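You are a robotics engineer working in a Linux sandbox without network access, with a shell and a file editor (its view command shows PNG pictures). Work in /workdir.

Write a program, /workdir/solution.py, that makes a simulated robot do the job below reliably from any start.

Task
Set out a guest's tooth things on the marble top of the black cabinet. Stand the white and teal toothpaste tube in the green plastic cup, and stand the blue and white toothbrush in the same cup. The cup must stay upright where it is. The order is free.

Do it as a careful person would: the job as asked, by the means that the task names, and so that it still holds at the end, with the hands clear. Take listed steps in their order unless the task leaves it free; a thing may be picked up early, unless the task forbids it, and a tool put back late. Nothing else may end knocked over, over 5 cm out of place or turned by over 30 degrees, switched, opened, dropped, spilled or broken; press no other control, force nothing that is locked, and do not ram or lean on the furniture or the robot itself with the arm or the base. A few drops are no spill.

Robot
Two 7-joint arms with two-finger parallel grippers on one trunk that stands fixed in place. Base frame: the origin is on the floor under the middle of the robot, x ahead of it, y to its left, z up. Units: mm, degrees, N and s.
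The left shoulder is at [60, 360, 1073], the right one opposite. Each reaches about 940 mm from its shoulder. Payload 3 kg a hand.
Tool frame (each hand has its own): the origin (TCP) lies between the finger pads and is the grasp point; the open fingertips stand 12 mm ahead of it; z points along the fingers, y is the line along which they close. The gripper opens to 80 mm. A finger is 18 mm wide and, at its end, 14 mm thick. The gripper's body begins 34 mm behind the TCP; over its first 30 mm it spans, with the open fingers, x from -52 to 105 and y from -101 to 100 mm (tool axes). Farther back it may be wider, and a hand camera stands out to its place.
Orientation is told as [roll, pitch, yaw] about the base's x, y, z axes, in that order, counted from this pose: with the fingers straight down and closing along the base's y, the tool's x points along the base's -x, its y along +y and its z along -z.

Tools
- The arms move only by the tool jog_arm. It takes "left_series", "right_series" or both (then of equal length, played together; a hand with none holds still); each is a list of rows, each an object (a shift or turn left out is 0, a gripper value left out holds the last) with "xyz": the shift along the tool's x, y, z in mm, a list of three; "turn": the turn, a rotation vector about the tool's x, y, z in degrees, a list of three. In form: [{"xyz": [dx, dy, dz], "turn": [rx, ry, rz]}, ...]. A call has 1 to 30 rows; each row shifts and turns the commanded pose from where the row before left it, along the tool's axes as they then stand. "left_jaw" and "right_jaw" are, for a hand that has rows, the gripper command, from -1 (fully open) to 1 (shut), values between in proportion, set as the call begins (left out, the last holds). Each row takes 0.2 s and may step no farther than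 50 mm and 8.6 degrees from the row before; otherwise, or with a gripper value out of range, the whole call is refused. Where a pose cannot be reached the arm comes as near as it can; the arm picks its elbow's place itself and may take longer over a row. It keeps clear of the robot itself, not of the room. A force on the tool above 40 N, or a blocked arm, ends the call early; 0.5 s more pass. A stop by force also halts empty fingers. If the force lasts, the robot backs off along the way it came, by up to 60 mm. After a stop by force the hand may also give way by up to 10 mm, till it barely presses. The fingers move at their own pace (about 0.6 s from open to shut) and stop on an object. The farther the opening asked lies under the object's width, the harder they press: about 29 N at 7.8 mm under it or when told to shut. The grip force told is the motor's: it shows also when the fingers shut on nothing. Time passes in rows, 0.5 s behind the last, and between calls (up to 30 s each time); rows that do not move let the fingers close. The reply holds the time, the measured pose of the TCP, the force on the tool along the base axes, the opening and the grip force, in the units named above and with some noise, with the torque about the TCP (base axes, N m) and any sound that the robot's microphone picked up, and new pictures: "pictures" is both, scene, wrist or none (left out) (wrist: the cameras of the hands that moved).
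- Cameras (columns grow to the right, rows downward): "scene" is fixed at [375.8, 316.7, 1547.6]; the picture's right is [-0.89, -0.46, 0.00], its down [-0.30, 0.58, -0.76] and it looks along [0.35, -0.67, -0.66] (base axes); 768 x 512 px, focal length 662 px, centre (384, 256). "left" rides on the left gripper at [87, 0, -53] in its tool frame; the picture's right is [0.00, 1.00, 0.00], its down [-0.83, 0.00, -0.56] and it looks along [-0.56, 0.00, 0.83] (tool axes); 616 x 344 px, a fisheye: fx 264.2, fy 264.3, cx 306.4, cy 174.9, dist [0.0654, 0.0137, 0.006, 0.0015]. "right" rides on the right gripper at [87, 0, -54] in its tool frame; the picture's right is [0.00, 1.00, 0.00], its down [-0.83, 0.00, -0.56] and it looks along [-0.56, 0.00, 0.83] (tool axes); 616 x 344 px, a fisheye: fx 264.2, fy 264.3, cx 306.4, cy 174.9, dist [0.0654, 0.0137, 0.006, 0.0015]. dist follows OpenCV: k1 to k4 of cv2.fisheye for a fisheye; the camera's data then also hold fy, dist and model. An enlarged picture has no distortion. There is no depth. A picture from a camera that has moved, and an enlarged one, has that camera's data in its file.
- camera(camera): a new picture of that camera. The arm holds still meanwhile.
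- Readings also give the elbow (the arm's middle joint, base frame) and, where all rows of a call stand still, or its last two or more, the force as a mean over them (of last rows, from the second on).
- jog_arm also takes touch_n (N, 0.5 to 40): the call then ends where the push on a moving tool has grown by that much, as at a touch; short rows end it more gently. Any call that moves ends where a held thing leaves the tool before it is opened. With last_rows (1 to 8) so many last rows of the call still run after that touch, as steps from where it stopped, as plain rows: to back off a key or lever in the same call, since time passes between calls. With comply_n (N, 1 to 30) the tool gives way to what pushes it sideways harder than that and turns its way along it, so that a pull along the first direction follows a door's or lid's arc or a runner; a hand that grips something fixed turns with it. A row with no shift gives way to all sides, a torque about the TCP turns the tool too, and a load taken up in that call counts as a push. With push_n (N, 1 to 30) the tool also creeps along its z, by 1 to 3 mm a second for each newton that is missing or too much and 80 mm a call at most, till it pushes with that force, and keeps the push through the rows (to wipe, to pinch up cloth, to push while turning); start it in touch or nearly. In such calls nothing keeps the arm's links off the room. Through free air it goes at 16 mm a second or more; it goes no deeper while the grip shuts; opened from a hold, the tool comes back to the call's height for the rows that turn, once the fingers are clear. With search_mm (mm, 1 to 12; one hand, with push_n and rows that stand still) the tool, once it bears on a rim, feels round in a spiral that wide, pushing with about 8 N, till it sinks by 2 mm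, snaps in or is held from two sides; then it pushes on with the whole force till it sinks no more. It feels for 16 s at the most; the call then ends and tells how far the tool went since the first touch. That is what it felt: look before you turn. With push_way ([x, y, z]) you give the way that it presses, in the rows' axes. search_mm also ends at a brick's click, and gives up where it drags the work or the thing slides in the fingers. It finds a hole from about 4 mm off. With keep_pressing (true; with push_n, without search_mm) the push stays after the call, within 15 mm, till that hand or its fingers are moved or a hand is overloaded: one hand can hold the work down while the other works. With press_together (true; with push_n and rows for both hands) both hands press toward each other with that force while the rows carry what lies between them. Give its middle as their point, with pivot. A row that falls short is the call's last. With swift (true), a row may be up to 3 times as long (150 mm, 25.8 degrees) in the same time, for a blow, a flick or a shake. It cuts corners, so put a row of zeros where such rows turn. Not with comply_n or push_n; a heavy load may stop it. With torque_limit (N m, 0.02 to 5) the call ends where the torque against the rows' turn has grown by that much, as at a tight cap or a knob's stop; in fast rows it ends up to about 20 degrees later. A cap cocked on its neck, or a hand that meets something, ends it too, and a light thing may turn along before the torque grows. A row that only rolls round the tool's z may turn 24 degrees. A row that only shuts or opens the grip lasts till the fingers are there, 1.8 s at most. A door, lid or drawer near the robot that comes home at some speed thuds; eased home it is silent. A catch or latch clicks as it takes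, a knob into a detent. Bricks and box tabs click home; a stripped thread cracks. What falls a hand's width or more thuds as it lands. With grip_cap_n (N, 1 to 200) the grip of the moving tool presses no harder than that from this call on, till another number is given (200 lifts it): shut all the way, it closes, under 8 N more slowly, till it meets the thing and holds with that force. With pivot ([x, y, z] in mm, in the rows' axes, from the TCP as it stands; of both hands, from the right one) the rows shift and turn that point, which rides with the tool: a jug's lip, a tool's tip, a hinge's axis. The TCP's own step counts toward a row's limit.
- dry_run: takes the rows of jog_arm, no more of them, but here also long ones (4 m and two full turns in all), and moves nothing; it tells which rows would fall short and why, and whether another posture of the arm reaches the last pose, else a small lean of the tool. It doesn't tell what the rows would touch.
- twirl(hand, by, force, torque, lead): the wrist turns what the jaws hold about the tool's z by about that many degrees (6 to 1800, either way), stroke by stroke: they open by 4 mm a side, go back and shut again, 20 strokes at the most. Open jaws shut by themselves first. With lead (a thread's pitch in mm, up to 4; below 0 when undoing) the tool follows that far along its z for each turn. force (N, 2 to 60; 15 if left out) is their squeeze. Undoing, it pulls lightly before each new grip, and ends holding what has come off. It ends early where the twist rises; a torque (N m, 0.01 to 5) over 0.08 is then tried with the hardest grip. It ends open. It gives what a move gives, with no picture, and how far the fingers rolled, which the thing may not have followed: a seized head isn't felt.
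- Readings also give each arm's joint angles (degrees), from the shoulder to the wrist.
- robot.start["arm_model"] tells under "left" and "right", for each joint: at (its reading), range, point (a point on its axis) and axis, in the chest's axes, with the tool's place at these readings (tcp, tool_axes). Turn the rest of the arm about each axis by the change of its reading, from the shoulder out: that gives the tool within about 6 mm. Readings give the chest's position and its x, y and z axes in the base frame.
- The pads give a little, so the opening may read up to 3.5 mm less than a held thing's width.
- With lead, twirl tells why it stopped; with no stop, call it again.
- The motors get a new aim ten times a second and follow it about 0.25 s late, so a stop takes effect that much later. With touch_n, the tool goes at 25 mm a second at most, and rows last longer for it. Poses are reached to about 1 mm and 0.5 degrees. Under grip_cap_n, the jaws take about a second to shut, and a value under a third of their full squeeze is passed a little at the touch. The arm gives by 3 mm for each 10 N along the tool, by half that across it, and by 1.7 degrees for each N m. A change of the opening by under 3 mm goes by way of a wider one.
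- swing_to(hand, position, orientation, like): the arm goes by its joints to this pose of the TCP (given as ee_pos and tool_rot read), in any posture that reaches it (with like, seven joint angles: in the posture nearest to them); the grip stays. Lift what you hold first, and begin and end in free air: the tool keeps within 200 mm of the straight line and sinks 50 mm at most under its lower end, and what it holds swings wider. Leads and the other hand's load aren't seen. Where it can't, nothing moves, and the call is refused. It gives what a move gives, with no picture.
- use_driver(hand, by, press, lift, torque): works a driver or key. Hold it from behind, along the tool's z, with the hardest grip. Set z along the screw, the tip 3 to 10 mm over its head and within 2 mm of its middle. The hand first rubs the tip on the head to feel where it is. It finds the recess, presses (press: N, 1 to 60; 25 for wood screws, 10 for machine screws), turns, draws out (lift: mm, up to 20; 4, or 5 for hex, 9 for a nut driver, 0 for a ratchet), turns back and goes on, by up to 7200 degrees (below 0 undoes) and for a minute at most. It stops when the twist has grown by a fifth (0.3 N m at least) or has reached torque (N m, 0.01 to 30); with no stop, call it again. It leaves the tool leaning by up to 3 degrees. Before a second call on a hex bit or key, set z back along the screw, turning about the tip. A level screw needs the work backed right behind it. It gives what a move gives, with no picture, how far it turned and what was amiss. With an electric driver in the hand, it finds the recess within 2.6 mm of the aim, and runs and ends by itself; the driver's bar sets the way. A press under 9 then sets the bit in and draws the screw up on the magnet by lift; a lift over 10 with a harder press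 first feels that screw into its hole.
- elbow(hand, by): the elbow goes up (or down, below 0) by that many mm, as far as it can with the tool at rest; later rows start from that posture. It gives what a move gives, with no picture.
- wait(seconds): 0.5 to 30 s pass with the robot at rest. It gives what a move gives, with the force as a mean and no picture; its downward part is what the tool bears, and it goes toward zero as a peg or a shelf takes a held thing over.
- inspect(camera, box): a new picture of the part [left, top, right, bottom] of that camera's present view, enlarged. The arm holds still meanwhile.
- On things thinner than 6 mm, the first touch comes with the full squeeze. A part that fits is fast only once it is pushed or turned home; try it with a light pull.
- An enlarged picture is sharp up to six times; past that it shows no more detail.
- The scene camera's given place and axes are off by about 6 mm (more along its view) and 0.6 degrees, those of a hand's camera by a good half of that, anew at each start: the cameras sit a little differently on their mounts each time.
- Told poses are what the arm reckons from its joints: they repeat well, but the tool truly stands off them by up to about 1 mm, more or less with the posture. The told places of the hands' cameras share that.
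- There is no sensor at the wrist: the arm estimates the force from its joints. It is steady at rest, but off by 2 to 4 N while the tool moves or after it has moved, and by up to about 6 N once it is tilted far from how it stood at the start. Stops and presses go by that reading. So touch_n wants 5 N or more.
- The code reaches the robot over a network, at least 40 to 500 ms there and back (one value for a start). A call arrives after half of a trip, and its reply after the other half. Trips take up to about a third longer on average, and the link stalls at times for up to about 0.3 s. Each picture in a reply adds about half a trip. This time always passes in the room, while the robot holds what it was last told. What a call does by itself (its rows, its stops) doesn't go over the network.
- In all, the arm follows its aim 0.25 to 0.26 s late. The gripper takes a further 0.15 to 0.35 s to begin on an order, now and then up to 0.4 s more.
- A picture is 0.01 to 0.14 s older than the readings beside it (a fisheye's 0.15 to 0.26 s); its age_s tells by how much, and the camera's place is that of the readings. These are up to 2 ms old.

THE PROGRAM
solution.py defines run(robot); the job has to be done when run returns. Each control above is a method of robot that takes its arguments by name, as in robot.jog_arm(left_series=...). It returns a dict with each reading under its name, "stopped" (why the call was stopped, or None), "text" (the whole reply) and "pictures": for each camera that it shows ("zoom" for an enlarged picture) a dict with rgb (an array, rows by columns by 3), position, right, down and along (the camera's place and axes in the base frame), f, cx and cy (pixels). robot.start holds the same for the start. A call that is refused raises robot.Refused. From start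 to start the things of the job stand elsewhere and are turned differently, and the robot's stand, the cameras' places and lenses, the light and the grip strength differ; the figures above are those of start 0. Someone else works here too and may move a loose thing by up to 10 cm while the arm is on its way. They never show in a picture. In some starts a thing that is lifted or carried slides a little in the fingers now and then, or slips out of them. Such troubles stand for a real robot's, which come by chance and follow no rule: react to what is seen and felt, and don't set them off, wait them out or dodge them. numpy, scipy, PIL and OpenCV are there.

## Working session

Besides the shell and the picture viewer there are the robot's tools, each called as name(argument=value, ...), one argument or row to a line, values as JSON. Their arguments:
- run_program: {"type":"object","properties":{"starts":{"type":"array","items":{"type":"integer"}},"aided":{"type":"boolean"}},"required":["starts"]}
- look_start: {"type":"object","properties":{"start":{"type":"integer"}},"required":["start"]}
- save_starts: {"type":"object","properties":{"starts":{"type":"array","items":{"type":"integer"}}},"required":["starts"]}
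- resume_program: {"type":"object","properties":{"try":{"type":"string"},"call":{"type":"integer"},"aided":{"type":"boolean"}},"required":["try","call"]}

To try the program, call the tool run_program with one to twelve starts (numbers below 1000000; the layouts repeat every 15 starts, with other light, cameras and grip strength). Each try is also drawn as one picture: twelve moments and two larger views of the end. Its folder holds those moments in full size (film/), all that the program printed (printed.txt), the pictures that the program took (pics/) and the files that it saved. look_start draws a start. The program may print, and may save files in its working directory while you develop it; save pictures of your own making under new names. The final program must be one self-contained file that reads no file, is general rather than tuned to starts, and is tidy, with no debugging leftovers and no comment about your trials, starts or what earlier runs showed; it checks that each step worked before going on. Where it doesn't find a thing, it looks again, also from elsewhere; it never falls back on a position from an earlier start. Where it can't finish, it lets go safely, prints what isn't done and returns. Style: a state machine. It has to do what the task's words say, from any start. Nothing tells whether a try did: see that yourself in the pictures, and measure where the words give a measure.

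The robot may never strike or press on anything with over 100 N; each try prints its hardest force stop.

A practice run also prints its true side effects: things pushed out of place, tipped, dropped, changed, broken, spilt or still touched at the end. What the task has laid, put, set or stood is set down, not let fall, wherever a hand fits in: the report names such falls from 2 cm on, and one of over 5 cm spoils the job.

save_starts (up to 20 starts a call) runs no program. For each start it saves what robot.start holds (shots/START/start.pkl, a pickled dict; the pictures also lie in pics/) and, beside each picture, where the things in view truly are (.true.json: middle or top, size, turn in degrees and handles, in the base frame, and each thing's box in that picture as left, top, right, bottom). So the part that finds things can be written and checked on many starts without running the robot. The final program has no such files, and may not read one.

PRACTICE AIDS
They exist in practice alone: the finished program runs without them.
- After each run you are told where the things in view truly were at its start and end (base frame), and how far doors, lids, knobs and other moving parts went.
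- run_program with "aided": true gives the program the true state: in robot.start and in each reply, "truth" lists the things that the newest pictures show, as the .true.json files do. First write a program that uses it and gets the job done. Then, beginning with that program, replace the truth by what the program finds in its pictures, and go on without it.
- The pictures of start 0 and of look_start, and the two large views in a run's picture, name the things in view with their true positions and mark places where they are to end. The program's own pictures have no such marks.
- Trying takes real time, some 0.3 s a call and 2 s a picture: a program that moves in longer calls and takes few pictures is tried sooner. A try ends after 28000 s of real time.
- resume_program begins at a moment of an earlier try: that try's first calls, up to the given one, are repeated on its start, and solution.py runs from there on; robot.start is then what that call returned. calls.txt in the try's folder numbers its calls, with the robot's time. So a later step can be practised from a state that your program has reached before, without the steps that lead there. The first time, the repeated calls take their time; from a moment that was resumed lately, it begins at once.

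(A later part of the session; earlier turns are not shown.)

```bash
cd /workdir; cat > dev/sum.sh <<'E'
#!/bin/bash
for d in /workdir/runs/$1*; do echo == $(basename $d); grep -E "^[A-Z_]+:|^Done|^Not|Trace|Error|places_|thud|left the tool" $d/printed.txt | sed 's/; the commanded.*\[/ [/; s/; the comm.*//; s/places_//; s/ F \[[^]]*\]//' | cut -c1-150; done
E
chmod +x dev/sum.sh; dev/sum.sh 010; head -40 runs/010_start12/printed.txt | cut -c1-200
```

```text
== 010_start10
    right in_cup cost 1.3 width 10.5 level 140 grip [-0. -0. 56.] place [-0. -0. -0.] watch [  1. 303. 321.]
    left in_cup cost 5.4 width 8.0 level 140 grip [   0.   -0. -115.] place [-90.  -0. -90.] watch [-380.    1.  370.]
Done: the toothpaste tube and the toothbrush stand in the cup.
== 010_start11
    right in_cup cost 1.4 width 10.5 level 140 grip [ -1. -10.  -5.] place [ -0. -10.  -0.] watch [  1. 305. 320.]
    left in_cup cost 5.0 width 8.0 level 140 grip [  0.  -0. -53.] place [-90.  -0. -90.] watch [-383.    0.  365.]
Done: the toothpaste tube and the toothbrush stand in the cup.
== 010_start12
    right in_cup cost 2.8 width 10.5 level 140 grip [-0. -0.  5.] place [-0. -0. -0.] watch [  1. 303. 320.]
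APPROACH: the toothpaste tube is no longer where it was
    right in_cup cost 7.3 width 53.3 level 139 grip [ 0. -0. 90.] place [ 98.  -0. -90.] watch [-203.   54.  330.]
APPROACH: the toothpaste tube is no longer where it was
    right in_cup cost 7.4 width 53.3 level 139 grip [ 0. -0. 89.] place [ 98.  -0. -90.] watch [-200.   54.  330.]
APPROACH: the toothpaste tube is no longer where it was
    left in_cup cost 2.7 width 8.0 level 140 grip [  0.  -0. -38.] place [ -87.   23. -105.] watch [-329. -191.  369.]
Not done: the cup does not show the toothpaste tube.
== 010_start13
    right in_cup cost 2.5 width 10.5 level 140 grip [ 0.  0. 64.] place [ 0.  0. -0.] watch [ -1. 305. 319.]
    left in_cup cost 5.7 width 8.0 level 140 grip [   0.   -0. -175.] place [-90.  -0. -90.] watch [-258.   -1.  379.]
Done: the toothpaste tube and the toothbrush stand in the cup.
== 010_start14
    right in_cup cost 1.8 width 10.5 level 140 grip [ -6.  -8. -35.] place [ -0. -10.   0.] watch [ -2. 305. 322.]
    left in_cup cost 7.3 width 8.0 level 140 grip [  0.  -0. -77.] place [-90.  -0. -90.] watch [-305.   -0.  320.]
GRIP: the toothbrush is not between the fingers
    left in_cup cost 7.5 width 8.0 level 140 grip [  0.  -0. -89.] place [-90.  -0. -90.] watch [-334.   -0.  266.]
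Done: the toothpaste tube and the toothbrush stand in the cup.
== 010_start2
    left in_cup cost 6.9 width 8.4 level 147 grip [-32. -24. -54.] place [-10. -39. -15.] watch [ -79. -295.  322.]
    #43 left [756.4, -83.4, 1102.6] o 0.0 g 23.1 stopped in row 15 (left hand): the held thing left the tool
CARRY: the fingers are empty
    right in_cup cost 10.6 width 53.3 level 140 grip [ -5.  -9. 150.] place [88. -0. 90.] watch [-107.  402.  298.]
    #81 right [716.7, -5.3, 1121.7] o 0.0 g 25.2 stopped in row 24 (right hand): the held thing left the tool ['heard: thud']
CARRY: the fingers are empty
    right in_cup cost 3.4 width 8.4 level 147 grip [ 18. -24.  37.] place [ -0. -30.  -0.] watch [-87. 322. 265.]
    #116 right [756.9, 19.5, 1073.6] o 0.0 g 26.1 stopped in row 7 (right hand): the held thing left the tool
CARRY: the fingers are empty
    right in_cup cost 3.4 width 8.4 level 147 grip [ 18. -24.  36.] place [ -0. -30.  -0.] watch [-86. 322. 264.]
    #154 right [757.9, 15.7, 1075.6] o 0.0 g 25.7 stopped in row 7 (right hand): the held thing left the tool
CARRY: the fingers are empty
    right in_cup cost 3.4 width 8.4 level 147 grip [ 17. -25.  34.] place [ -0. -30.   0.] watch [-86. 323. 266.]
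    #192 right [758.2, 16.7, 1079.9] o 0.0 g 26.1 stopped in row 8 (right hand): the held thing left the tool
CARRY: the fingers are empty
    right in_cup cost 3.4 width 8.4 level 147 grip [ 18. -24.  37.] place [ -0. -30.  -0.] watch [-86. 322. 265.]
    left in_cup cost 6.8 width 8.0 level 140 grip [ 0. -0. 78.] place [-87. -23. -75.] watch [-293.  -79.  319.]
Done: the toothpaste tube and the toothbrush stand in the cup.
== 010_start6
    right in_cup cost 1.5 width 10.5 level 140 grip [  0.  -0. 110.] place [ -0.  -0. 180.] watch [  3. 304. 320.]
    left in_cup cost 6.5 width 8.0 level 140 grip [ 0. -0. 45.] place [-90.  -0. -90.] watch [-305.   -1.  322.]
APPROACH: the toothbrush is no longer where it was
    left in_cup cost 6.1 width 8.0 level 140 grip [ 0. -0. 38.] place [-90.  -0. -90.] watch [-305.   -0.  320.]
Done: the toothpaste tube and the toothbrush stand in the cup.
== 010_start7
    right in_cup cost 2.3 width 10.5 level 140 grip [ 9. -5. 60.] place [ -0. -10.  -0.] watch [  2. 305. 324.]
    left in_cup cost 6.2 width 8.0 level 141 grip [  8.   5. -57.] place [-80.   0. -90.] watch [-458. -122.  428.]
GRIP: the toothbrush is not between the fingers
    left in_cup cost 6.0 width 8.0 level 141 grip [  8.   5. -58.] place [-80.  -0. -90.] watch [-403. -109.  299.]
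Done: the toothpaste tube and the toothbrush stand in the cup.
== 010_start8
    right in_cup cost 2.5 width 10.5 level 140 grip [  9. -18.  27.] place [  0. -20.  -0.] watch [-106.  402.  298.]
    left in_cup cost 9.9 width 8.0 level 140 grip [ 0. -0.  5.] place [-87. -23. -75.] watch [-329. -192.  369.]
Done: the toothpaste tube and the toothbrush stand in the cup.
== 010_start9
    right in_cup cost 2.0 width 10.5 level 140 grip [ -2. -10. -12.] place [ -0. -10.  -0.] watch [ -0. 304. 320.]
    left in_cup cost 4.3 width 8.0 level 140 grip [   0.   -0. -153.] place [-90.  -0. -90.] watch [-303.    1.  319.]
GRIP: the toothbrush is not between the fingers
    left in_cup cost 4.4 width 8.0 level 140 grip [   0.   -0. -139.] place [-90.  -0. -90.] watch [-306.    1.  321.]
Done: the toothpaste tube and the toothbrush stand in the cup.
SURVEY  #0 t=0.0 cpu=0
    edge 473.0 wall 681.0 {'left': array([ 84.1,  -1.7, -59.1]), 'right': array([ 80.3,   3.5, -47. ])}
SEARCH  #5 t=5.1 cpu=1
    #9 identify 1v [0.14] cup None | true [523.0, 147.0, 910.0] yaw 144.0 tilt 0
    #10 identify 1v [] cup None | true [523.0, 147.0, 910.0] yaw 144.0 tilt 0
    #11 identify 1v [0.11] cup None | true [523.0, 147.0, 910.0] yaw 144.0 tilt 0
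    #12 identify 1v [0.93] cup [525.4 144.2 910. ] yaw 135 slope 90.0 | err [ 2.4 -2.8  0. ] tyaw 144.0 ttilt 0
    #13 identify 1v [0.16] cup None | true [523.0, 147.0, 910.0] yaw 144.0 tilt 0
    #14 identify 1v [0.68@90 0.69@56 0.68@40 0.35@-8 0.40@22 0.44@70] toothpaste tube [ 618.4 -337.7  942.5] yaw 3 slope 90.0 | err [1.4 7.3 0.5] tyaw -177.0 ttilt 0
    #15 identify 1v [0.71@90 0.68@39 0.64@55 0.36@-8 0.44@23 0.39@70] toothpaste tube [ 618.2 -337.8  942.5] yaw 4 slope 90.0 | err [1.2 7.2 0.5] tyaw -177.0 ttilt 0
    #16 identify 1v [0.18@-8 0.15@-8 0.18@28 0.17@37 0.19@17 0.16@5] toothpaste tube None | true [617.0, -345.0, 942.0] yaw -177.0 tilt 0
    #17 identify 1v [0.75@-8 0.75@-8 0.69@-0 0.74@23 0.33@90 0.37@53] toothpaste tube [ 744. -722.  873.] yaw 180 slope -8.0 | err [ 127. -377.  -69.] tyaw -177.0 ttilt 0
    #18 identify 1v [] toothbrush None | true [654.0, 358.0, 868.0] yaw -38.0 tilt 0
    #19 identify 1v [0.84/0.61@0 0.80/0.07@0 0.88/0.68@-7 0.85/0.06@8 0.83/0.48@50 0.87/0.66@-7] toothbrush [657.9 355.5 865. ] yaw -37 slope 0.0 | err [ 3.9 -2.5 -3. ] tyaw -38.0 ttilt 0
CHECK  #19 t=5.1 cpu=3
    #23 identify 1v [0.94 0.94] cup [525.7 145.6 910. ] yaw 151 slope 90.0 | err [ 2.7 -1.4  0. ] tyaw 144.0 ttilt 0
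    #23 identify 1v [0.95 0.95] cup [525.9 148.6 910. ] yaw 135 slope 90.0 | err [2.9 1.6 0. ] tyaw 144.0 ttilt 0
    KF cup [525.5 146.9 910. ] yaw 135 slope 90.0 | err [ 2.5 -0.1  0. ] tyaw 144.0 ttilt 0 in cup: []
LOCATE  #23 t=17.4 cpu=4
    #26 identify 2v [0.79@90 0.95@88 0.75@75 0.70@28 0.81@45 0.74@80] toothpaste tube [ 622.  -350.6  942.5] yaw -175 slope 90.0 | err [ 5.  -5.6  0.5] tyaw -177.0 ttilt 0
PLAN  #26 t=23.1 cpu=5
    #29 identify 1v [0.92 0.92 0.67] cup [525.4 149.6 910. ] yaw 89 slope 90.0 | err [2.4 2.6 0. ] tyaw 144.0 ttilt 0
    #29 identify 1v [1.00] cup [525.8 132.2 910. ] yaw 135 slope 90.0 | err [  2.8 -14.8   0. ] tyaw 144.0 ttilt 0
    right places_in_cup cost 2.8 width 10.5 level 140 grip [-0. -0.  5.] place [-0. -0. -0.] watch [  1. 303. 320.]
APPROACH  #29 t=30.3 cpu=8
    #30 right [599.3, -808.8, 1109.0] o 39.9 g 0.1 F [0.2, 2.6, 0.8]  
    #33 fit q 0.63 [0.88, 0.12] n [48, 24] moved 16.3 toothpaste tube [ 622.7 -334.3  942.5] yaw -176 slope 90.0 | err [ 5.7 10.7  0.5] tyaw -177.0 ttilt 0
APPROACH: the toothpaste tube is no longer where it was
RECOVER  #33 t=35.8 cpu=8
    true ([523.0, 147.0, 910.0], 144.0, 0) ([617.0, -345.0, 942.0], -177.0, 0) ([654.0, 358.0, 868.0], -38.0, 0)
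LOCATE  #34 t=38.6 cpu=8
    #39 identify 2v [0.44@90 0.27@-8 0.32@71 0.22@-8 0.19@57 0.29@20] toothpaste tube None | true [617.0, -345.0, 942.0] yaw -177.0 tilt 0
SEARCH  #39 t=45.0 cpu=9
    #43 identify 1v [0.63@-8 0.72@35 0.73@49 0.68@90 0.52@21 0.39@-8] toothpaste tube [ 617.6 -337.7  942.5] yaw 4 slope 90.0 | err [0.6 7.3 0.5] tyaw -177.0 ttilt 0
    #44 identify 1v [0.65@-8 0.70@90 0.72@36 0.66@49 0.52@21 0.45@7] toothpaste tube [ 617.6 -337.7  942.5] yaw 4 slope 90.0 | err [0.6 7.3 0.5] tyaw -177.0 ttilt 0
    #45 identify 1v [0.17@-8 0.16@90 0.15@31 0.15@38 0.13@-8 0.15@27] toothpaste tube None | true [617.0, -345.0, 942.0] yaw -177.0 tilt 0
    #46 identify 1v [0.83@90 0.89@88 0.39@57 0.28@-8 0.21@14 0.64@25] toothpaste tube [ 620.4 -347.5  942.5] yaw -177 slope 90.0 | err [ 3.4 -2.5  0.5] tyaw -177.0 ttilt 0
    #47 identify 1v [0.78@90 0.87@70 0.80@75 0.29@-8 0.62@21 0.60@21] toothpaste tube [ 620.4 -347.4  942.5] yaw -177 slope 90.0 | err [ 3.4 -2.4  0.5] tyaw -177.0 ttilt 0
    #48 identify 1v [0.79@90 0.26@90 0.86@88 0.38@58 0.35@-8 0.37@66] toothpaste tube [ 620.4 -347.5  942.5] yaw -176 slope 90.0 | err [ 3.4 -2.5  0.5] tyaw -177.0 ttilt 0
CHECK  #48 t=45.0 cpu=12
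```

```bash
cd /workdir; wc -l src/*.py; cat src/p1_geom.py src/p2_vision.py
```

```text
  189 src/p1_geom.py
  369 src/p2_vision.py
  330 src/p3_plan.py
  217 src/p4_rig.py
  292 src/p5_job.py
 1397 total
"""Stand the toothpaste tube and the toothbrush in the green cup.

A state machine takes one thing after the other through search, plan, approach, grip, carry, aim, lower, release
and check. Things are found by fitting their shapes to the coloured parts seen in the pictures. Every path is first
played through on a model of the arms and the room. While one hand works, the camera of the other one watches.
Lengths are in mm; angles are in radians unless a name or a call says otherwise.
"""
from collections import Counter
from contextlib import suppress
from dataclasses import dataclass, field, replace
from enum import Enum, auto
from itertools import islice, product

import cv2
import numpy as np
from scipy.linalg import block_diag
from scipy.ndimage import map_coordinates
from scipy.spatial import ConvexHull
from scipy.spatial.distance import cdist
from scipy.spatial.transform import Rotation

HANDS = ("left", "right")
OTHER = {"left": "right", "right": "left"}
OUTWARD = {"left": 1.0, "right": -1.0}
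UP = np.array([0.0, 0.0, 1.0])
LEVEL = np.eye(3)[:2]
NO_BALLS = (np.zeros((0, 3)), np.zeros(0))
FINGERS_DOWN = np.diag([-1.0, 1.0, -1.0])
DEG = np.pi / 180

COUNTER_TOP = 860.0
CUP_FLOOR = 4.0
FULL_OPENING = 80.0
FINGER_TIP = 12.0
FINGER_HALF_WIDTH = 9.0


# ---------------------------------------------------------------------------------------------------------- geometry

def unit(v):
    return v / (np.linalg.norm(v, axis=-1, keepdims=True) + 1e-12)


def heading(angle):
    """The level unit vector at this angle from the base's x."""
    return np.stack([np.cos(angle), np.sin(angle), np.zeros_like(angle)], axis=-1)


def turn(vector):
    """Rotation matrices of rotation vectors."""
    vector = np.asarray(vector, float)
    return Rotation.from_rotvec(vector.reshape(-1, 3)).as_matrix().reshape(vector.shape + (3,))


def turn_vector(matrix):
    return Rotation.from_matrix(matrix.reshape(-1, 3, 3)).as_rotvec().reshape(matrix.shape[:-1])


def turn_between(a, b):
    """The rotation vector that takes unit vector a to b by the shortest way."""
    axis = np.cross(a, b)
    return unit(axis) * np.arctan2(np.linalg.norm(axis, axis=-1), np.sum(a * b, axis=-1))[..., None]


def frame(axes, origin):
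    """4 x 4 poses from axes (as columns) and origins."""
    axes, origin = np.asarray(axes, float), np.asarray(origin, float)
    pose = np.zeros(np.broadcast_shapes(axes.shape[:-2], origin.shape[:-1]) + (4, 4))
    pose[..., :3, :3], pose[..., :3, 3], pose[..., 3, 3] = axes, origin, 1.0
    return pose


def shifted(pose, by):
    return frame(pose[..., :3, :3], pose[..., :3, 3] + by)


def carried(pose, points):
    """Points given in a pose's own frame, in the frame that the pose is given in."""
    return np.asarray(points, float) @ np.swapaxes(pose[..., :3, :3], -1, -2) + pose[..., None, :3, 3]


def waypoint(pose, near_yaw=0.0):
    """A tool pose as [x, y, z, lean about x, lean about y, yaw]. The yaw is unwound to lie closest to near_yaw."""
    lean = turn_between(-UP, pose[..., :3, 2])
    spin = turn(-lean) @ pose[..., :3, :3] @ FINGERS_DOWN
    yaw = np.arctan2(spin[..., 1, 0], spin[..., 0, 0])
    yaw = yaw + 2 * np.pi * np.round((near_yaw - yaw) / (2 * np.pi))
    return np.concatenate([pose[..., :3, 3], lean[..., :2], yaw[..., None]], axis=-1)


def pose_at(way):
    return frame(turn(way[..., 3:] * [1, 1, 0]) @ turn(way[..., 3:] * UP) @ FINGERS_DOWN, way[..., :3])


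def corner_distance(a, b):
    """Signed distance from the region where both a and b are below zero."""
    return np.hypot(np.maximum(a, 0), np.maximum(b, 0)) + np.minimum(np.maximum(a, b), 0)


# ------------------------------------------------------------------------------------------------------------ things

@dataclass(frozen=True)
class Thing:
    """A body with rounded cross-sections. Its frame has the origin at its foot, z along it and x across its width."""
    name: str
    colour: str
    levels: tuple
    half_widths: tuple
    half_depths: tuple
    marks: tuple            # stretches of z that bear the colour all round, and whether it ends at their upper end
    rests_on: tuple         # the levels that can touch the counter

    @property
    def length(self):
        return self.levels[-1]

    def section(self, z):
        return np.interp(z, self.levels, self.half_widths), np.interp(z, self.levels, self.half_depths)

    def middle(self, pose):
        return pose[..., :3, 3] + pose[..., :3, 2] * self.length / 2

    def distance(self, pose, points):
        x, y, z = np.moveaxis((points - pose[:3, 3]) @ pose[:3, :3], -1, 0)
        width, depth = self.section(z)
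        across = np.hypot(np.maximum(np.abs(x) - width + depth, 0), y) - depth
        return corner_distance(across, np.maximum(-z, z - self.length))

    def balls(self):
        """Rows of [x, y, z, radius] that fill the body."""
        z = np.linspace(self.half_depths[0], self.length - self.half_depths[-1], 12)
        width, depth = self.section(z)
        return np.vstack([np.c_[side * (width - depth), 0 * z, z, depth] for side in (-1, 1)])

    def ring(self, z, count=24):
        width, depth = self.section(z)
        return heading(np.arange(count) * 2 * np.pi / count) * [width, depth, 0] + z * UP

    def outline(self, pose):
        return carried(pose, np.vstack([self.ring(0), self.ring(self.length)]))


CUP = Thing("cup", "green", (0, 100), (29, 36), (29, 36), marks=((0, 100, True),), rests_on=(0,))
TUBE = Thing("toothpaste tube", "teal", (0, 40, 55, 135, 165), (17.5, 17.7, 19, 26.5, 27.5), (17.5, 17.7, 17, 6, 1.5),
             marks=((24, 39, False), (161, 165, True)), rests_on=(0, 40, 55, 165))
BRUSH = Thing("toothbrush", "blue", (0, 23, 58, 95, 120, 150, 162, 190), (6, 7, 7.5, 5.4, 4, 4, 6.5, 6.5),
              (4, 4.7, 5, 4, 2.5, 2.5, 6.5, 6.5), marks=((23, 95, True),), rests_on=(0, 58, 150))
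THINGS = (TUBE, BRUSH)


@dataclass
class Room:
    """What is known of the room: the counter's height and front edge, the wall on the left and the things' poses."""
    top: float = COUNTER_TOP
    edge: float | None = None
    wall: float | None = None
    poses: dict = field(default_factory=dict)
    blocked: list = field(default_factory=list)     # spots where the fingers could not get down

    LOW_CLUTTER_FROM, LOW_CLUTTER_HEIGHT, TALL_CLUTTER_FROM = 295.0, 33.0, 470.0

    def note(self, thing, pose):
        """Keep a thing's pose, if there is one, and tell whether there is."""
        if pose is not None:
            self.poses[thing] = pose
        return pose is not None

    def others(self, thing):
        return {other: pose for other, pose in self.poses.items() if other is not thing}

    def on_counter(self, point):
        """Whether a point lies over the counter's front part."""
        return self.edge - 20 < point[0] < self.edge + self.TALL_CLUTTER_FROM and -1000 < point[1] < self.wall + 20

    def in_cup(self, thing):
        return thing in self.poses and CUP.distance(self.poses[CUP], self.poses[thing][:3, 3] + 10 * UP) < 0

    def counter_distance(self, points):
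        return corner_distance(self.edge - points[..., 0], points[..., 2] - self.top)

    def clutter_distance(self, points):
        """From the strip of the counter where flat things may lie about."""
        return corner_distance(self.edge + self.LOW_CLUTTER_FROM - points[..., 0],
                               points[..., 2] - self.top - self.LOW_CLUTTER_HEIGHT)

    def wall_distance(self, points):
        """From the side wall and from the bottles and the shelf along the back."""
        return np.minimum(self.wall - points[..., 1], self.edge + self.TALL_CLUTTER_FROM - points[..., 0])


# ------------------------------------------------------------------------------------------------------------ vision

COLOURS = {"green": ((68, 148), (0.07, 0.17)),      # the range of hues, and the saturations over which it fades in
           "teal": ((150, 202), (0.08, 0.2)),
           "blue": ((211, 245), (0.16, 0.32))}
PATCH_AREAS = {CUP: (1500, 16000), TUBE: (30, 3000), BRUSH: (150, 2200)}
SURE = {CUP: 0.62, TUBE: 0.5, BRUSH: 0.55}          # the quality of fit from which a thing counts as found
LIKELY = 0.35                                       # the same for a thing that is where it is expected
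SLOPES = {CUP: ((90,), ()),                         # degrees: resting on the counter alone, and propped up
          TUBE: ((90, -8), (8, 22, 38, 54, 70)),
          BRUSH: ((0,), (-12, 12, 30, 45, 60))}
CUP_HEEL = 2.0                                      # height of the rounding at the cup's foot
PAD_OUTLINE = np.array([[9, -0.5, 8.5], [9, 8.5, 8.4], [9, 8.9, -6.5], [9, 7.6, -6.8], [-9, 8.1, -6.2], [-9, 0.1, -6.0]])


def ramp(value, low, high):
    return np.clip((value - low) / (high - low), 0, 1)


def sample(image, pixels):
    """An image's values at [column, row] places; zero outside it."""
    return map_coordinates(image, [pixels[..., 1], pixels[..., 0]], order=1, prefilter=False)


def climb(score, mean, spread, rounds=8, count=160):
    """The vector that scores highest, sought by ever closer sampling from about this spread round a first one."""
    random, shape = np.random.default_rng(0), spread * np.eye(len(mean))
    for _ in range(rounds):
        trials = mean + random.standard_normal((count, len(shape))) @ shape
        trials[0] = mean
        elite = trials[np.argsort(-score(trials), kind="stable")[:count // 8]]
        shape = np.vstack([0.9 * (elite - elite.mean(axis=0)) / np.sqrt(len(elite)), 0.3 * (elite - mean)[:1],
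                           0.4 * np.linalg.qr(shape, mode="r")])
        mean = np.average(elite, axis=0, weights=np.arange(len(elite), 0, -1) ** 2)
    return mean


@dataclass
class Camera:
    """A pinhole or fisheye camera. Its pose has x to the picture's right, y down and z along the view."""
    pose: np.ndarray
    focal: np.ndarray
    centre: np.ndarray
    size: np.ndarray
    fisheye: np.ndarray | None

    @classmethod
    def of(cls, picture):
        pose = frame(np.transpose([picture[axis] for axis in ("right", "down", "along")]), picture["position"])
        return cls(pose, np.array([picture["f"], picture.get("fy", picture["f"])]),
                   np.array([picture["cx"], picture["cy"]]) - 0.5, np.array(picture["rgb"].shape[1::-1]),
                   picture["dist"] if picture.get("model") == "fisheye" else None)

    @property
    def place(self):
        return self.pose[:3, 3]

    def bent(self, angle):
        return angle * np.polyval([*self.fisheye[::-1], 1.0], angle ** 2)

    def project(self, points):
        local = (points - self.place) @ self.pose[:3, :3]
        flat, depth = local[..., :2], local[..., 2:]
        if self.fisheye is None:
            return self.centre + self.focal * flat / np.maximum(depth, 1.0)
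        return self.centre + self.focal * unit(flat) * self.bent(
            np.arctan2(np.linalg.norm(flat, axis=-1, keepdims=True), depth))

    def at_height(self, pixels, z):
        """Where the rays through these pixels come down to a height."""
        flat = (pixels - self.centre) / self.focal
        if self.fisheye is not None:
            angles = np.linspace(0, 85 * DEG, 400)
            flat = unit(flat) * np.tan(np.interp(np.linalg.norm(flat, axis=-1, keepdims=True), self.bent(angles), angles))
        ray = flat @ self.pose[:3, :2].T + self.pose[:3, 2]
        return self.place + ray * (z - self.place[2]) / np.minimum(ray[..., 2:], -1e-6)

    def covers(self, pixels):
        return np.all((pixels >= 0) & (pixels <= self.size - 1), axis=-1)

    def scale(self, point):
        """Pixels to a mm at a point."""
        return self.focal[0] / np.linalg.norm(point - self.place)


def in_sight(place, points, screens, others):
    """Which points are hidden from a place neither by balls (centres, radii) nor by the other things."""
    centres, radii = screens
    rays = points - place
    along = np.clip(rays @ (centres - place).T / np.sum(rays ** 2, axis=1)[:, None], 0, 1)
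< truncated 52 characters >rays[:, None] + place - centres, axis=2) > radii, axis=1)
    sight = points[:, None] - unit(rays)[:, None] * np.arange(0, 240, 3.0)[:, None]
    for thing, pose in others.items():
        blocked = thing.distance(pose, sight) < 0
        if thing is CUP:
            blocked = (blocked[:, 1:] != blocked[:, :-1]) & (sight[:, 1:, 2] < pose[2, 3] + CUP.length)
        free &= ~blocked.any(axis=1)
    return free


class View:
    """A white-balanced picture with its camera, and balls that fill the parts of the robot that may hide things."""

    def __init__(self, rgb, camera, screens=NO_BALLS):
        self.camera, self.screens, self.masks = camera, screens, {}
        pixels = rgb[::4, ::4].reshape(-1, 3) + 1.0
        pale = pixels[(pixels.max(axis=1) < 250) & (pixels.min(axis=1) > 0.55 * pixels.max(axis=1))]
        cast = np.ones(3)
        if len(pale) > 100:
            pale = pale[pale[:, 1] >= np.percentile(pale[:, 1], 60)]
            cast = np.median(pale / pale[:, 1:2], axis=0)
        balanced = np.minimum(rgb * (cast.max() / cast), 255).astype(np.float32)
        self.hue, self.saturation, self.value = cv2.split(
            cv2.cvtColor(cv2.GaussianBlur(balanced, (0, 0), 0.7), cv2.COLOR_RGB2HSV))
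        self.shade = np.log(self.value + 8)

    def mask(self, colour, blur=0.0):
        """How clearly each pixel has a colour, from 0 to 1, blurred by so many pixels."""
        blur = round(min(blur, 16) * 2) / 2
        if (colour, blur) not in self.masks:
            (low, high), saturations = COLOURS[colour]
            mask = ((self.hue > low) & (self.hue < high)) * ramp(self.saturation, *saturations)
            self.masks[colour, blur] = cv2.GaussianBlur(mask * ramp(self.saturation * self.value, 5, 10), (0, 0), blur + 0.1)
        return self.masks[colour, blur]

    def patches(self, thing, room):
        """The pixels of each patch that has a thing's colour and size, largest first."""
        _, labels, stats, centres = cv2.connectedComponentsWithStats((self.mask(thing.colour, 0.5) > 0.5).astype(np.uint8))
        for label in 1 + np.argsort(-stats[1:, cv2.CC_STAT_AREA])[:40]:
            spot = self.camera.at_height(centres[label], room.top + 60)
            pixels = stats[label, cv2.CC_STAT_AREA]
            smallest, largest = PATCH_AREAS[thing]
            if pixels > 7 and smallest < pixels / self.camera.scale(spot) ** 2 < largest:
                yield np.argwhere(labels == label)[:, ::-1]


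def cup_probes(eye, margin):
    """Points just inside and just outside the cup's outline, as seen from a point in its own frame."""
    rings = np.vstack([CUP.ring(CUP_HEEL, 48), CUP.ring(CUP.length, 48)])
    axes = turn(turn_between(UP, unit(-eye)))
    local = (rings - eye) @ axes
    corners = ConvexHull(local[:, :2] / local[:, 2:]).vertices
    corners = rings[np.r_[corners, corners[0]]]
    run = np.r_[0, np.cumsum(np.linalg.norm(np.diff(unit(corners - eye), axis=0), axis=1))]
    outline = np.transpose([np.interp(np.arange(72) / 72 * run[-1], run, column) for column in corners.T])
    outward = unit(np.cross(np.roll(outline, -1, axis=0) - np.roll(outline, 1, axis=0), outline - eye))
    return [np.vstack([outline + side * step * margin * outward for step in (1.2, 3)]) for side in (-1, 1)]


def probes(thing, pose, place, margin):
    """Points in a thing's frame that show its colour when seen from a place, and points close by that do not."""
    eye = (place - pose[:3, 3]) @ pose[:3, :3]
    if thing is CUP:
        return cup_probes(eye, margin)

    def skin(levels, angles):
        z, angle = (grid.ravel() for grid in np.meshgrid(levels, angles))
        width, depth = thing.section(z)
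        point = heading(np.arctan2(eye[1] / depth, eye[0] / width) + angle)
        return point * np.c_[width, depth, 0 * z] + np.outer(z, UP), unit(point * np.c_[depth, width, 0 * z])

    front = np.arcsin(np.linspace(-0.88, 0.88, 8))
    coloured, plain = [np.zeros((0, 3))], [np.zeros((0, 3))]
    for low, high, ends_sharply in thing.marks:
        levels = np.linspace(low + 1, high - 1, int(np.clip((high - low) / 7, 3, 10)))
        face, normals = skin(levels, front)
        if np.mean(np.sum(normals * unit(eye - face), axis=1)) > 0.15:
            sides, outward = skin(levels, np.array([-90, 90]) * DEG)
            steps = margin * np.array([1.2, 2.5])
            coloured.append(face)
            plain += [sides + step * outward for step in steps]
            plain.append(skin(np.r_[low - steps, high + steps] if ends_sharply else low - steps, front)[0])
    return np.vstack(coloured), np.vstack(plain)


def share_seen(thing, pose, camera, screens, room):
    """The share of a thing's coloured parts that a camera can see."""
    points = carried(pose, probes(thing, pose, camera.place, 1.0)[0])
    seen = in_sight(camera.place, points, screens, room.others(thing)) & camera.covers(camera.project(points))
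    return seen.sum() / max(len(points), 48)


class Match:
    """How well poses near a given one agree with one view: 1 where all probes in sight show what they should."""

    def __init__(self, thing, pose, view, others, blur):
        self.camera = camera = view.camera
        scale = camera.scale(thing.middle(pose))
        self.mask = view.mask(thing.colour, blur * scale)
        seen = []
        for points in probes(thing, pose, camera.place, blur + 1 / scale):
            placed = carried(pose, points)
            seen.append(points[in_sight(camera.place, placed, view.screens, others) & camera.covers(camera.project(placed))])
        self.count, plain = map(len, seen)
        self.points = np.vstack(seen)
        self.weights = np.r_[np.full(self.count, 1 / max(self.count, 1)), np.full(plain, -1 / max(plain, 8))]

    def __call__(self, poses):
        return sample(self.mask, self.camera.project(carried(poses, self.points))) @ self.weights


def judge(thing, pose, views, room, blur):
    """A function that rates poses near this one by all the views."""
    matches = [Match(thing, pose, view, room.others(thing), blur) for view in views]
    total = max(sum(match.count for match in matches), 8)
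    return lambda poses: sum((match.count / total * match(poses) for match in matches), np.zeros(poses.shape[:-2]))


def fit(thing, pose, views, room, slide, twist=(), pivot=None, blurs=(5, 2, 0.7), tie=0.01):
    """Fit a thing's pose to views. Gives the pose and its quality, from 0 to 1.

    slide and twist are rows of shifts and of rotation vectors (about the pivot) that span the search. tie is what a
    step of one row's size must gain in quality to be worth taking.
    """
    pivot = thing.middle(pose) if pivot is None else pivot
    moves = block_diag(np.reshape(slide, (-1, 3)), np.reshape(twist, (-1, 3)))
    amounts = np.zeros(len(moves))

    def moved(by):
        shift, spin = (by @ moves)[..., :3], turn((by @ moves)[..., 3:])
        return frame(spin, pivot + shift - spin @ pivot) @ pose

    for blur in blurs:
        rate = judge(thing, moved(amounts), views, room, blur)
        amounts = climb(lambda by: rate(moved(by)) - tie / max(blur, 1) ** 1.5 * np.sum(by ** 2, axis=-1),
                        amounts, (blur / blurs[0]) ** 0.6)
    return moved(amounts), float(judge(thing, moved(amounts), views, room, 0.7)(moved(amounts)))


def resting(thing, level, point, bearing, slope, top):
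    """The pose of a thing that touches the counter, rises at a slope towards a bearing and has a level over a point."""
    along = heading(bearing) * np.cos(slope) + UP * np.sin(slope)
    across = heading(bearing + 90 * DEG)
    pose = frame(np.c_[across, np.cross(along, across), along], point - level * along)
    lowest = carried(pose, np.vstack([thing.ring(z) for z in thing.rests_on]))[:, 2].min()
    return shifted(pose, (top - lowest) * UP)


def likely_spots(thing, view, room):
    """A few spots on the counter where a view shows a thing's colour."""
    spots = []
    for pixels in view.patches(thing, room):
        spot = view.camera.at_height(pixels.mean(axis=0), room.top + 30)
        if room.on_counter(spot) and all(np.linalg.norm(spot - other) > 50 for other in spots):
            spots.append(spot)
    return spots[:3]


def guesses(thing, view, room):
    """Poses that would explain the patches in a view, each with whether the thing rests on the counter alone."""
    def at_level(pixels, level, slope):
        height = carried(resting(thing, 0, np.zeros(3), 0.0, slope, room.top), [level * UP])[0, 2]
        return view.camera.at_height(pixels, height)

    def ends(points):
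        direction = np.linalg.svd(points - points.mean(axis=0), full_matrices=False)[2][0]
        return points.mean(axis=0) + np.outer(np.percentile((points - points.mean(axis=0)) @ direction, [1, 99]), direction)

    free_slopes, propped_slopes = SLOPES[thing]
    for pixels in islice(view.patches(thing, room), 6):
        for slope, way in product(np.radians(free_slopes + propped_slopes), (1, -1)):
            if way < 0 and slope > 89 * DEG:
                continue
            low, high, _ = thing.marks[-1]
            if thing is BRUSH:
                first, last = (at_level(end, level, slope) for end, level in zip(ends(pixels)[::way], (low, high)))
            else:
                first, last = ends(at_level(pixels, (low + high) / 2, slope))[::way]
            bearing = np.arctan2(*(last - first)[1::-1]) + (0 if thing is BRUSH else 90 * DEG)
            pose = resting(thing, (low + high) / 2, (first + last) / 2, bearing, slope, room.top)
            if room.on_counter(thing.middle(pose)):
                yield pose, round(slope / DEG) in free_slopes


def head_shows(pose, views):
    """How clearly the brush's white neck and head stand out from the counter where this pose has them."""
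    across, along = np.meshgrid(np.arange(-9.0, 9.1, 0.75), np.arange(124.0, 188.0, 2))
    points = carried(pose, np.stack([across, 0 * across + 2, along], axis=-1))
    found = []
    for view in views:
        profiles = sample(view.shade, view.camera.project(points))
        wiggle = np.abs(np.diff(profiles, axis=1)).sum(axis=1) - np.abs(profiles[:, -1] - profiles[:, 0])
        seen = view.camera.covers(view.camera.project(points)).all(axis=1) & in_sight(
            view.camera.place, points.mean(axis=1), view.screens, {})
        found.append(np.where(seen, np.tanh(wiggle), 0.35).mean())
    return np.mean(found)


def identify(thing, views, room):
    """The pose of a thing that explains these enlarged views best, and its quality; None and 0 if none does well."""
    ranked = sorted((guess for view in views for guess in guesses(thing, view, room)),
                    key=lambda guess: -judge(thing, guess[0], views, room, 2.5)(guess[0]) * (1.3 if guess[1] else 1))
    known = [(room.poses[thing], True)] if thing in room.poses else []
    best, best_merit = (None, 0.0), -np.inf
    for guess, free in known + ranked[:6]:
        if free:
            pose, quality = fit(thing, guess, views, room, 6 * LEVEL, () if thing is CUP else 6 * DEG * UP, tie=0.003)
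        else:
            pose, quality = fit(thing, guess, views, room, 4 * np.eye(3), 7 * DEG * np.eye(3))
            quality *= 0.8
        merit = quality + (head_shows(pose, views) if thing is BRUSH else 0)
        if quality > SURE[thing] and merit > best_merit:
            best, best_merit = (pose, quality), merit
    return best


def tube_in_cup(expected, views, room):
    """The pose of the tube as it stands or leans in the cup, or None."""
    leans = np.vstack([np.zeros(3), 11 * DEG * heading(np.arange(0, 360, 45) * DEG)])
    spins = turn(np.outer(np.arange(0, 180, 30) * DEG, UP))
    starts = frame(turn(leans)[:, None] @ spins @ expected[:3, :3], expected[:3, 3] - 50 * np.cross(leans, UP)[:, None])
    start = max(starts.reshape(-1, 4, 4), key=lambda pose: judge(TUBE, pose, views, room, 6)(pose))
    pose, quality = max((fit(TUBE, guess, views, room, 2 * LEVEL, 6 * DEG * np.eye(3), pivot=guess[:3, 3], blurs=(7, 3, 0.7))
                         for guess in (expected, start)), key=lambda result: result[1])
    return pose if quality > LIKELY else None


def blue_in_cup(view, cup):
    """Whether the brush's blue grip shows inside the cup's rim and ends about there."""
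    pixels = np.argwhere(cv2.erode(view.mask(BRUSH.colour), np.ones((3, 3))) > 0.6)[:, ::-1]
    off_centre = np.linalg.norm((view.camera.at_height(pixels, cup[2, 3] + CUP.length) - cup[:3, 3])[:, :2], axis=1)
    return np.sum(off_centre < CUP.half_widths[-1] - 2) / view.camera.scale(CUP.middle(cup)) ** 2 > 12


def brightening(view, points):
    """In a grid of points: the row at which the picture turns from dark to light most clearly, and by how much."""
    pixels = view.camera.project(points)
    profile = np.median(sample(view.shade, pixels), axis=1)
    seen = view.camera.covers(pixels).all(axis=1)
    rise = (profile[6:] - profile[:-6]) * (seen[6:] & seen[:-6])
    first = np.argmax(rise > 0.7 * rise.max())
    return points[first + np.argmax(rise[first:first + 6]) + 3, 0], rise.max()


def find_edge(view, top):
    """The x of the counter's front edge, where the dark cabinet gives way to marble, or None."""
    x, y = np.meshgrid(np.arange(350, 800, 3.0), view.camera.place[1] + np.arange(-200, 201, 20), indexing="ij")
    point, rise = brightening(view, np.stack([x, y, 0 * x + top], axis=-1))
    return point[0] if rise > 0.3 else None


def find_wall(view):
    """The y of the wall on the left, where the dark floor ends, or None."""
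    y, x = np.meshgrid(np.arange(520, 1400, 8.0), view.camera.place[0] + np.arange(0, 101, 10), indexing="ij")
    point, rise = brightening(view, np.stack([x, y, 0 * x], axis=-1))
    return point[1] - 15 if rise > 0.15 else None


def mount_error(view, tool, opening):
    """How far a hand's camera sits from its told place (in its own axes), by the dark finger pads in its picture."""
    camera = view.camera
    share = np.linspace(0.15, 0.85, 6)[:, None, None]
    points, normals = [], []
    for side in (-1, 1):
        corners = carried(tool, (PAD_OUTLINE + [0, opening / 2, 0]) * [1, side, 1])
        run = unit(np.diff(camera.project(corners), axis=0))
        points.append(corners[:-1] + share * np.diff(corners, axis=0))
        normals.append(np.broadcast_to(side * run[:, ::-1] * [1, -1], (len(share),) + run.shape))
    points, normals = np.reshape(points, (-1, 3)), np.reshape(normals, (-1, 2))

    def contrast(errors, reach):
        shade = cv2.GaussianBlur(view.shade, (0, 0), reach * 0.7)
        pixels = camera.project(points - (errors @ camera.pose[:3, :3].T)[:, None])
        return np.tanh(sample(shade, pixels + reach * normals) - sample(shade, pixels - reach * normals)).mean(axis=1)

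    grid = np.array(list(product(np.arange(-9.0, 9.1), np.arange(-9.0, 9.1), np.arange(-20.0, 20.1))))
    return climb(lambda errors: contrast(errors, 1.0), grid[contrast(grid, 2.0).argmax()], 0.7)
```

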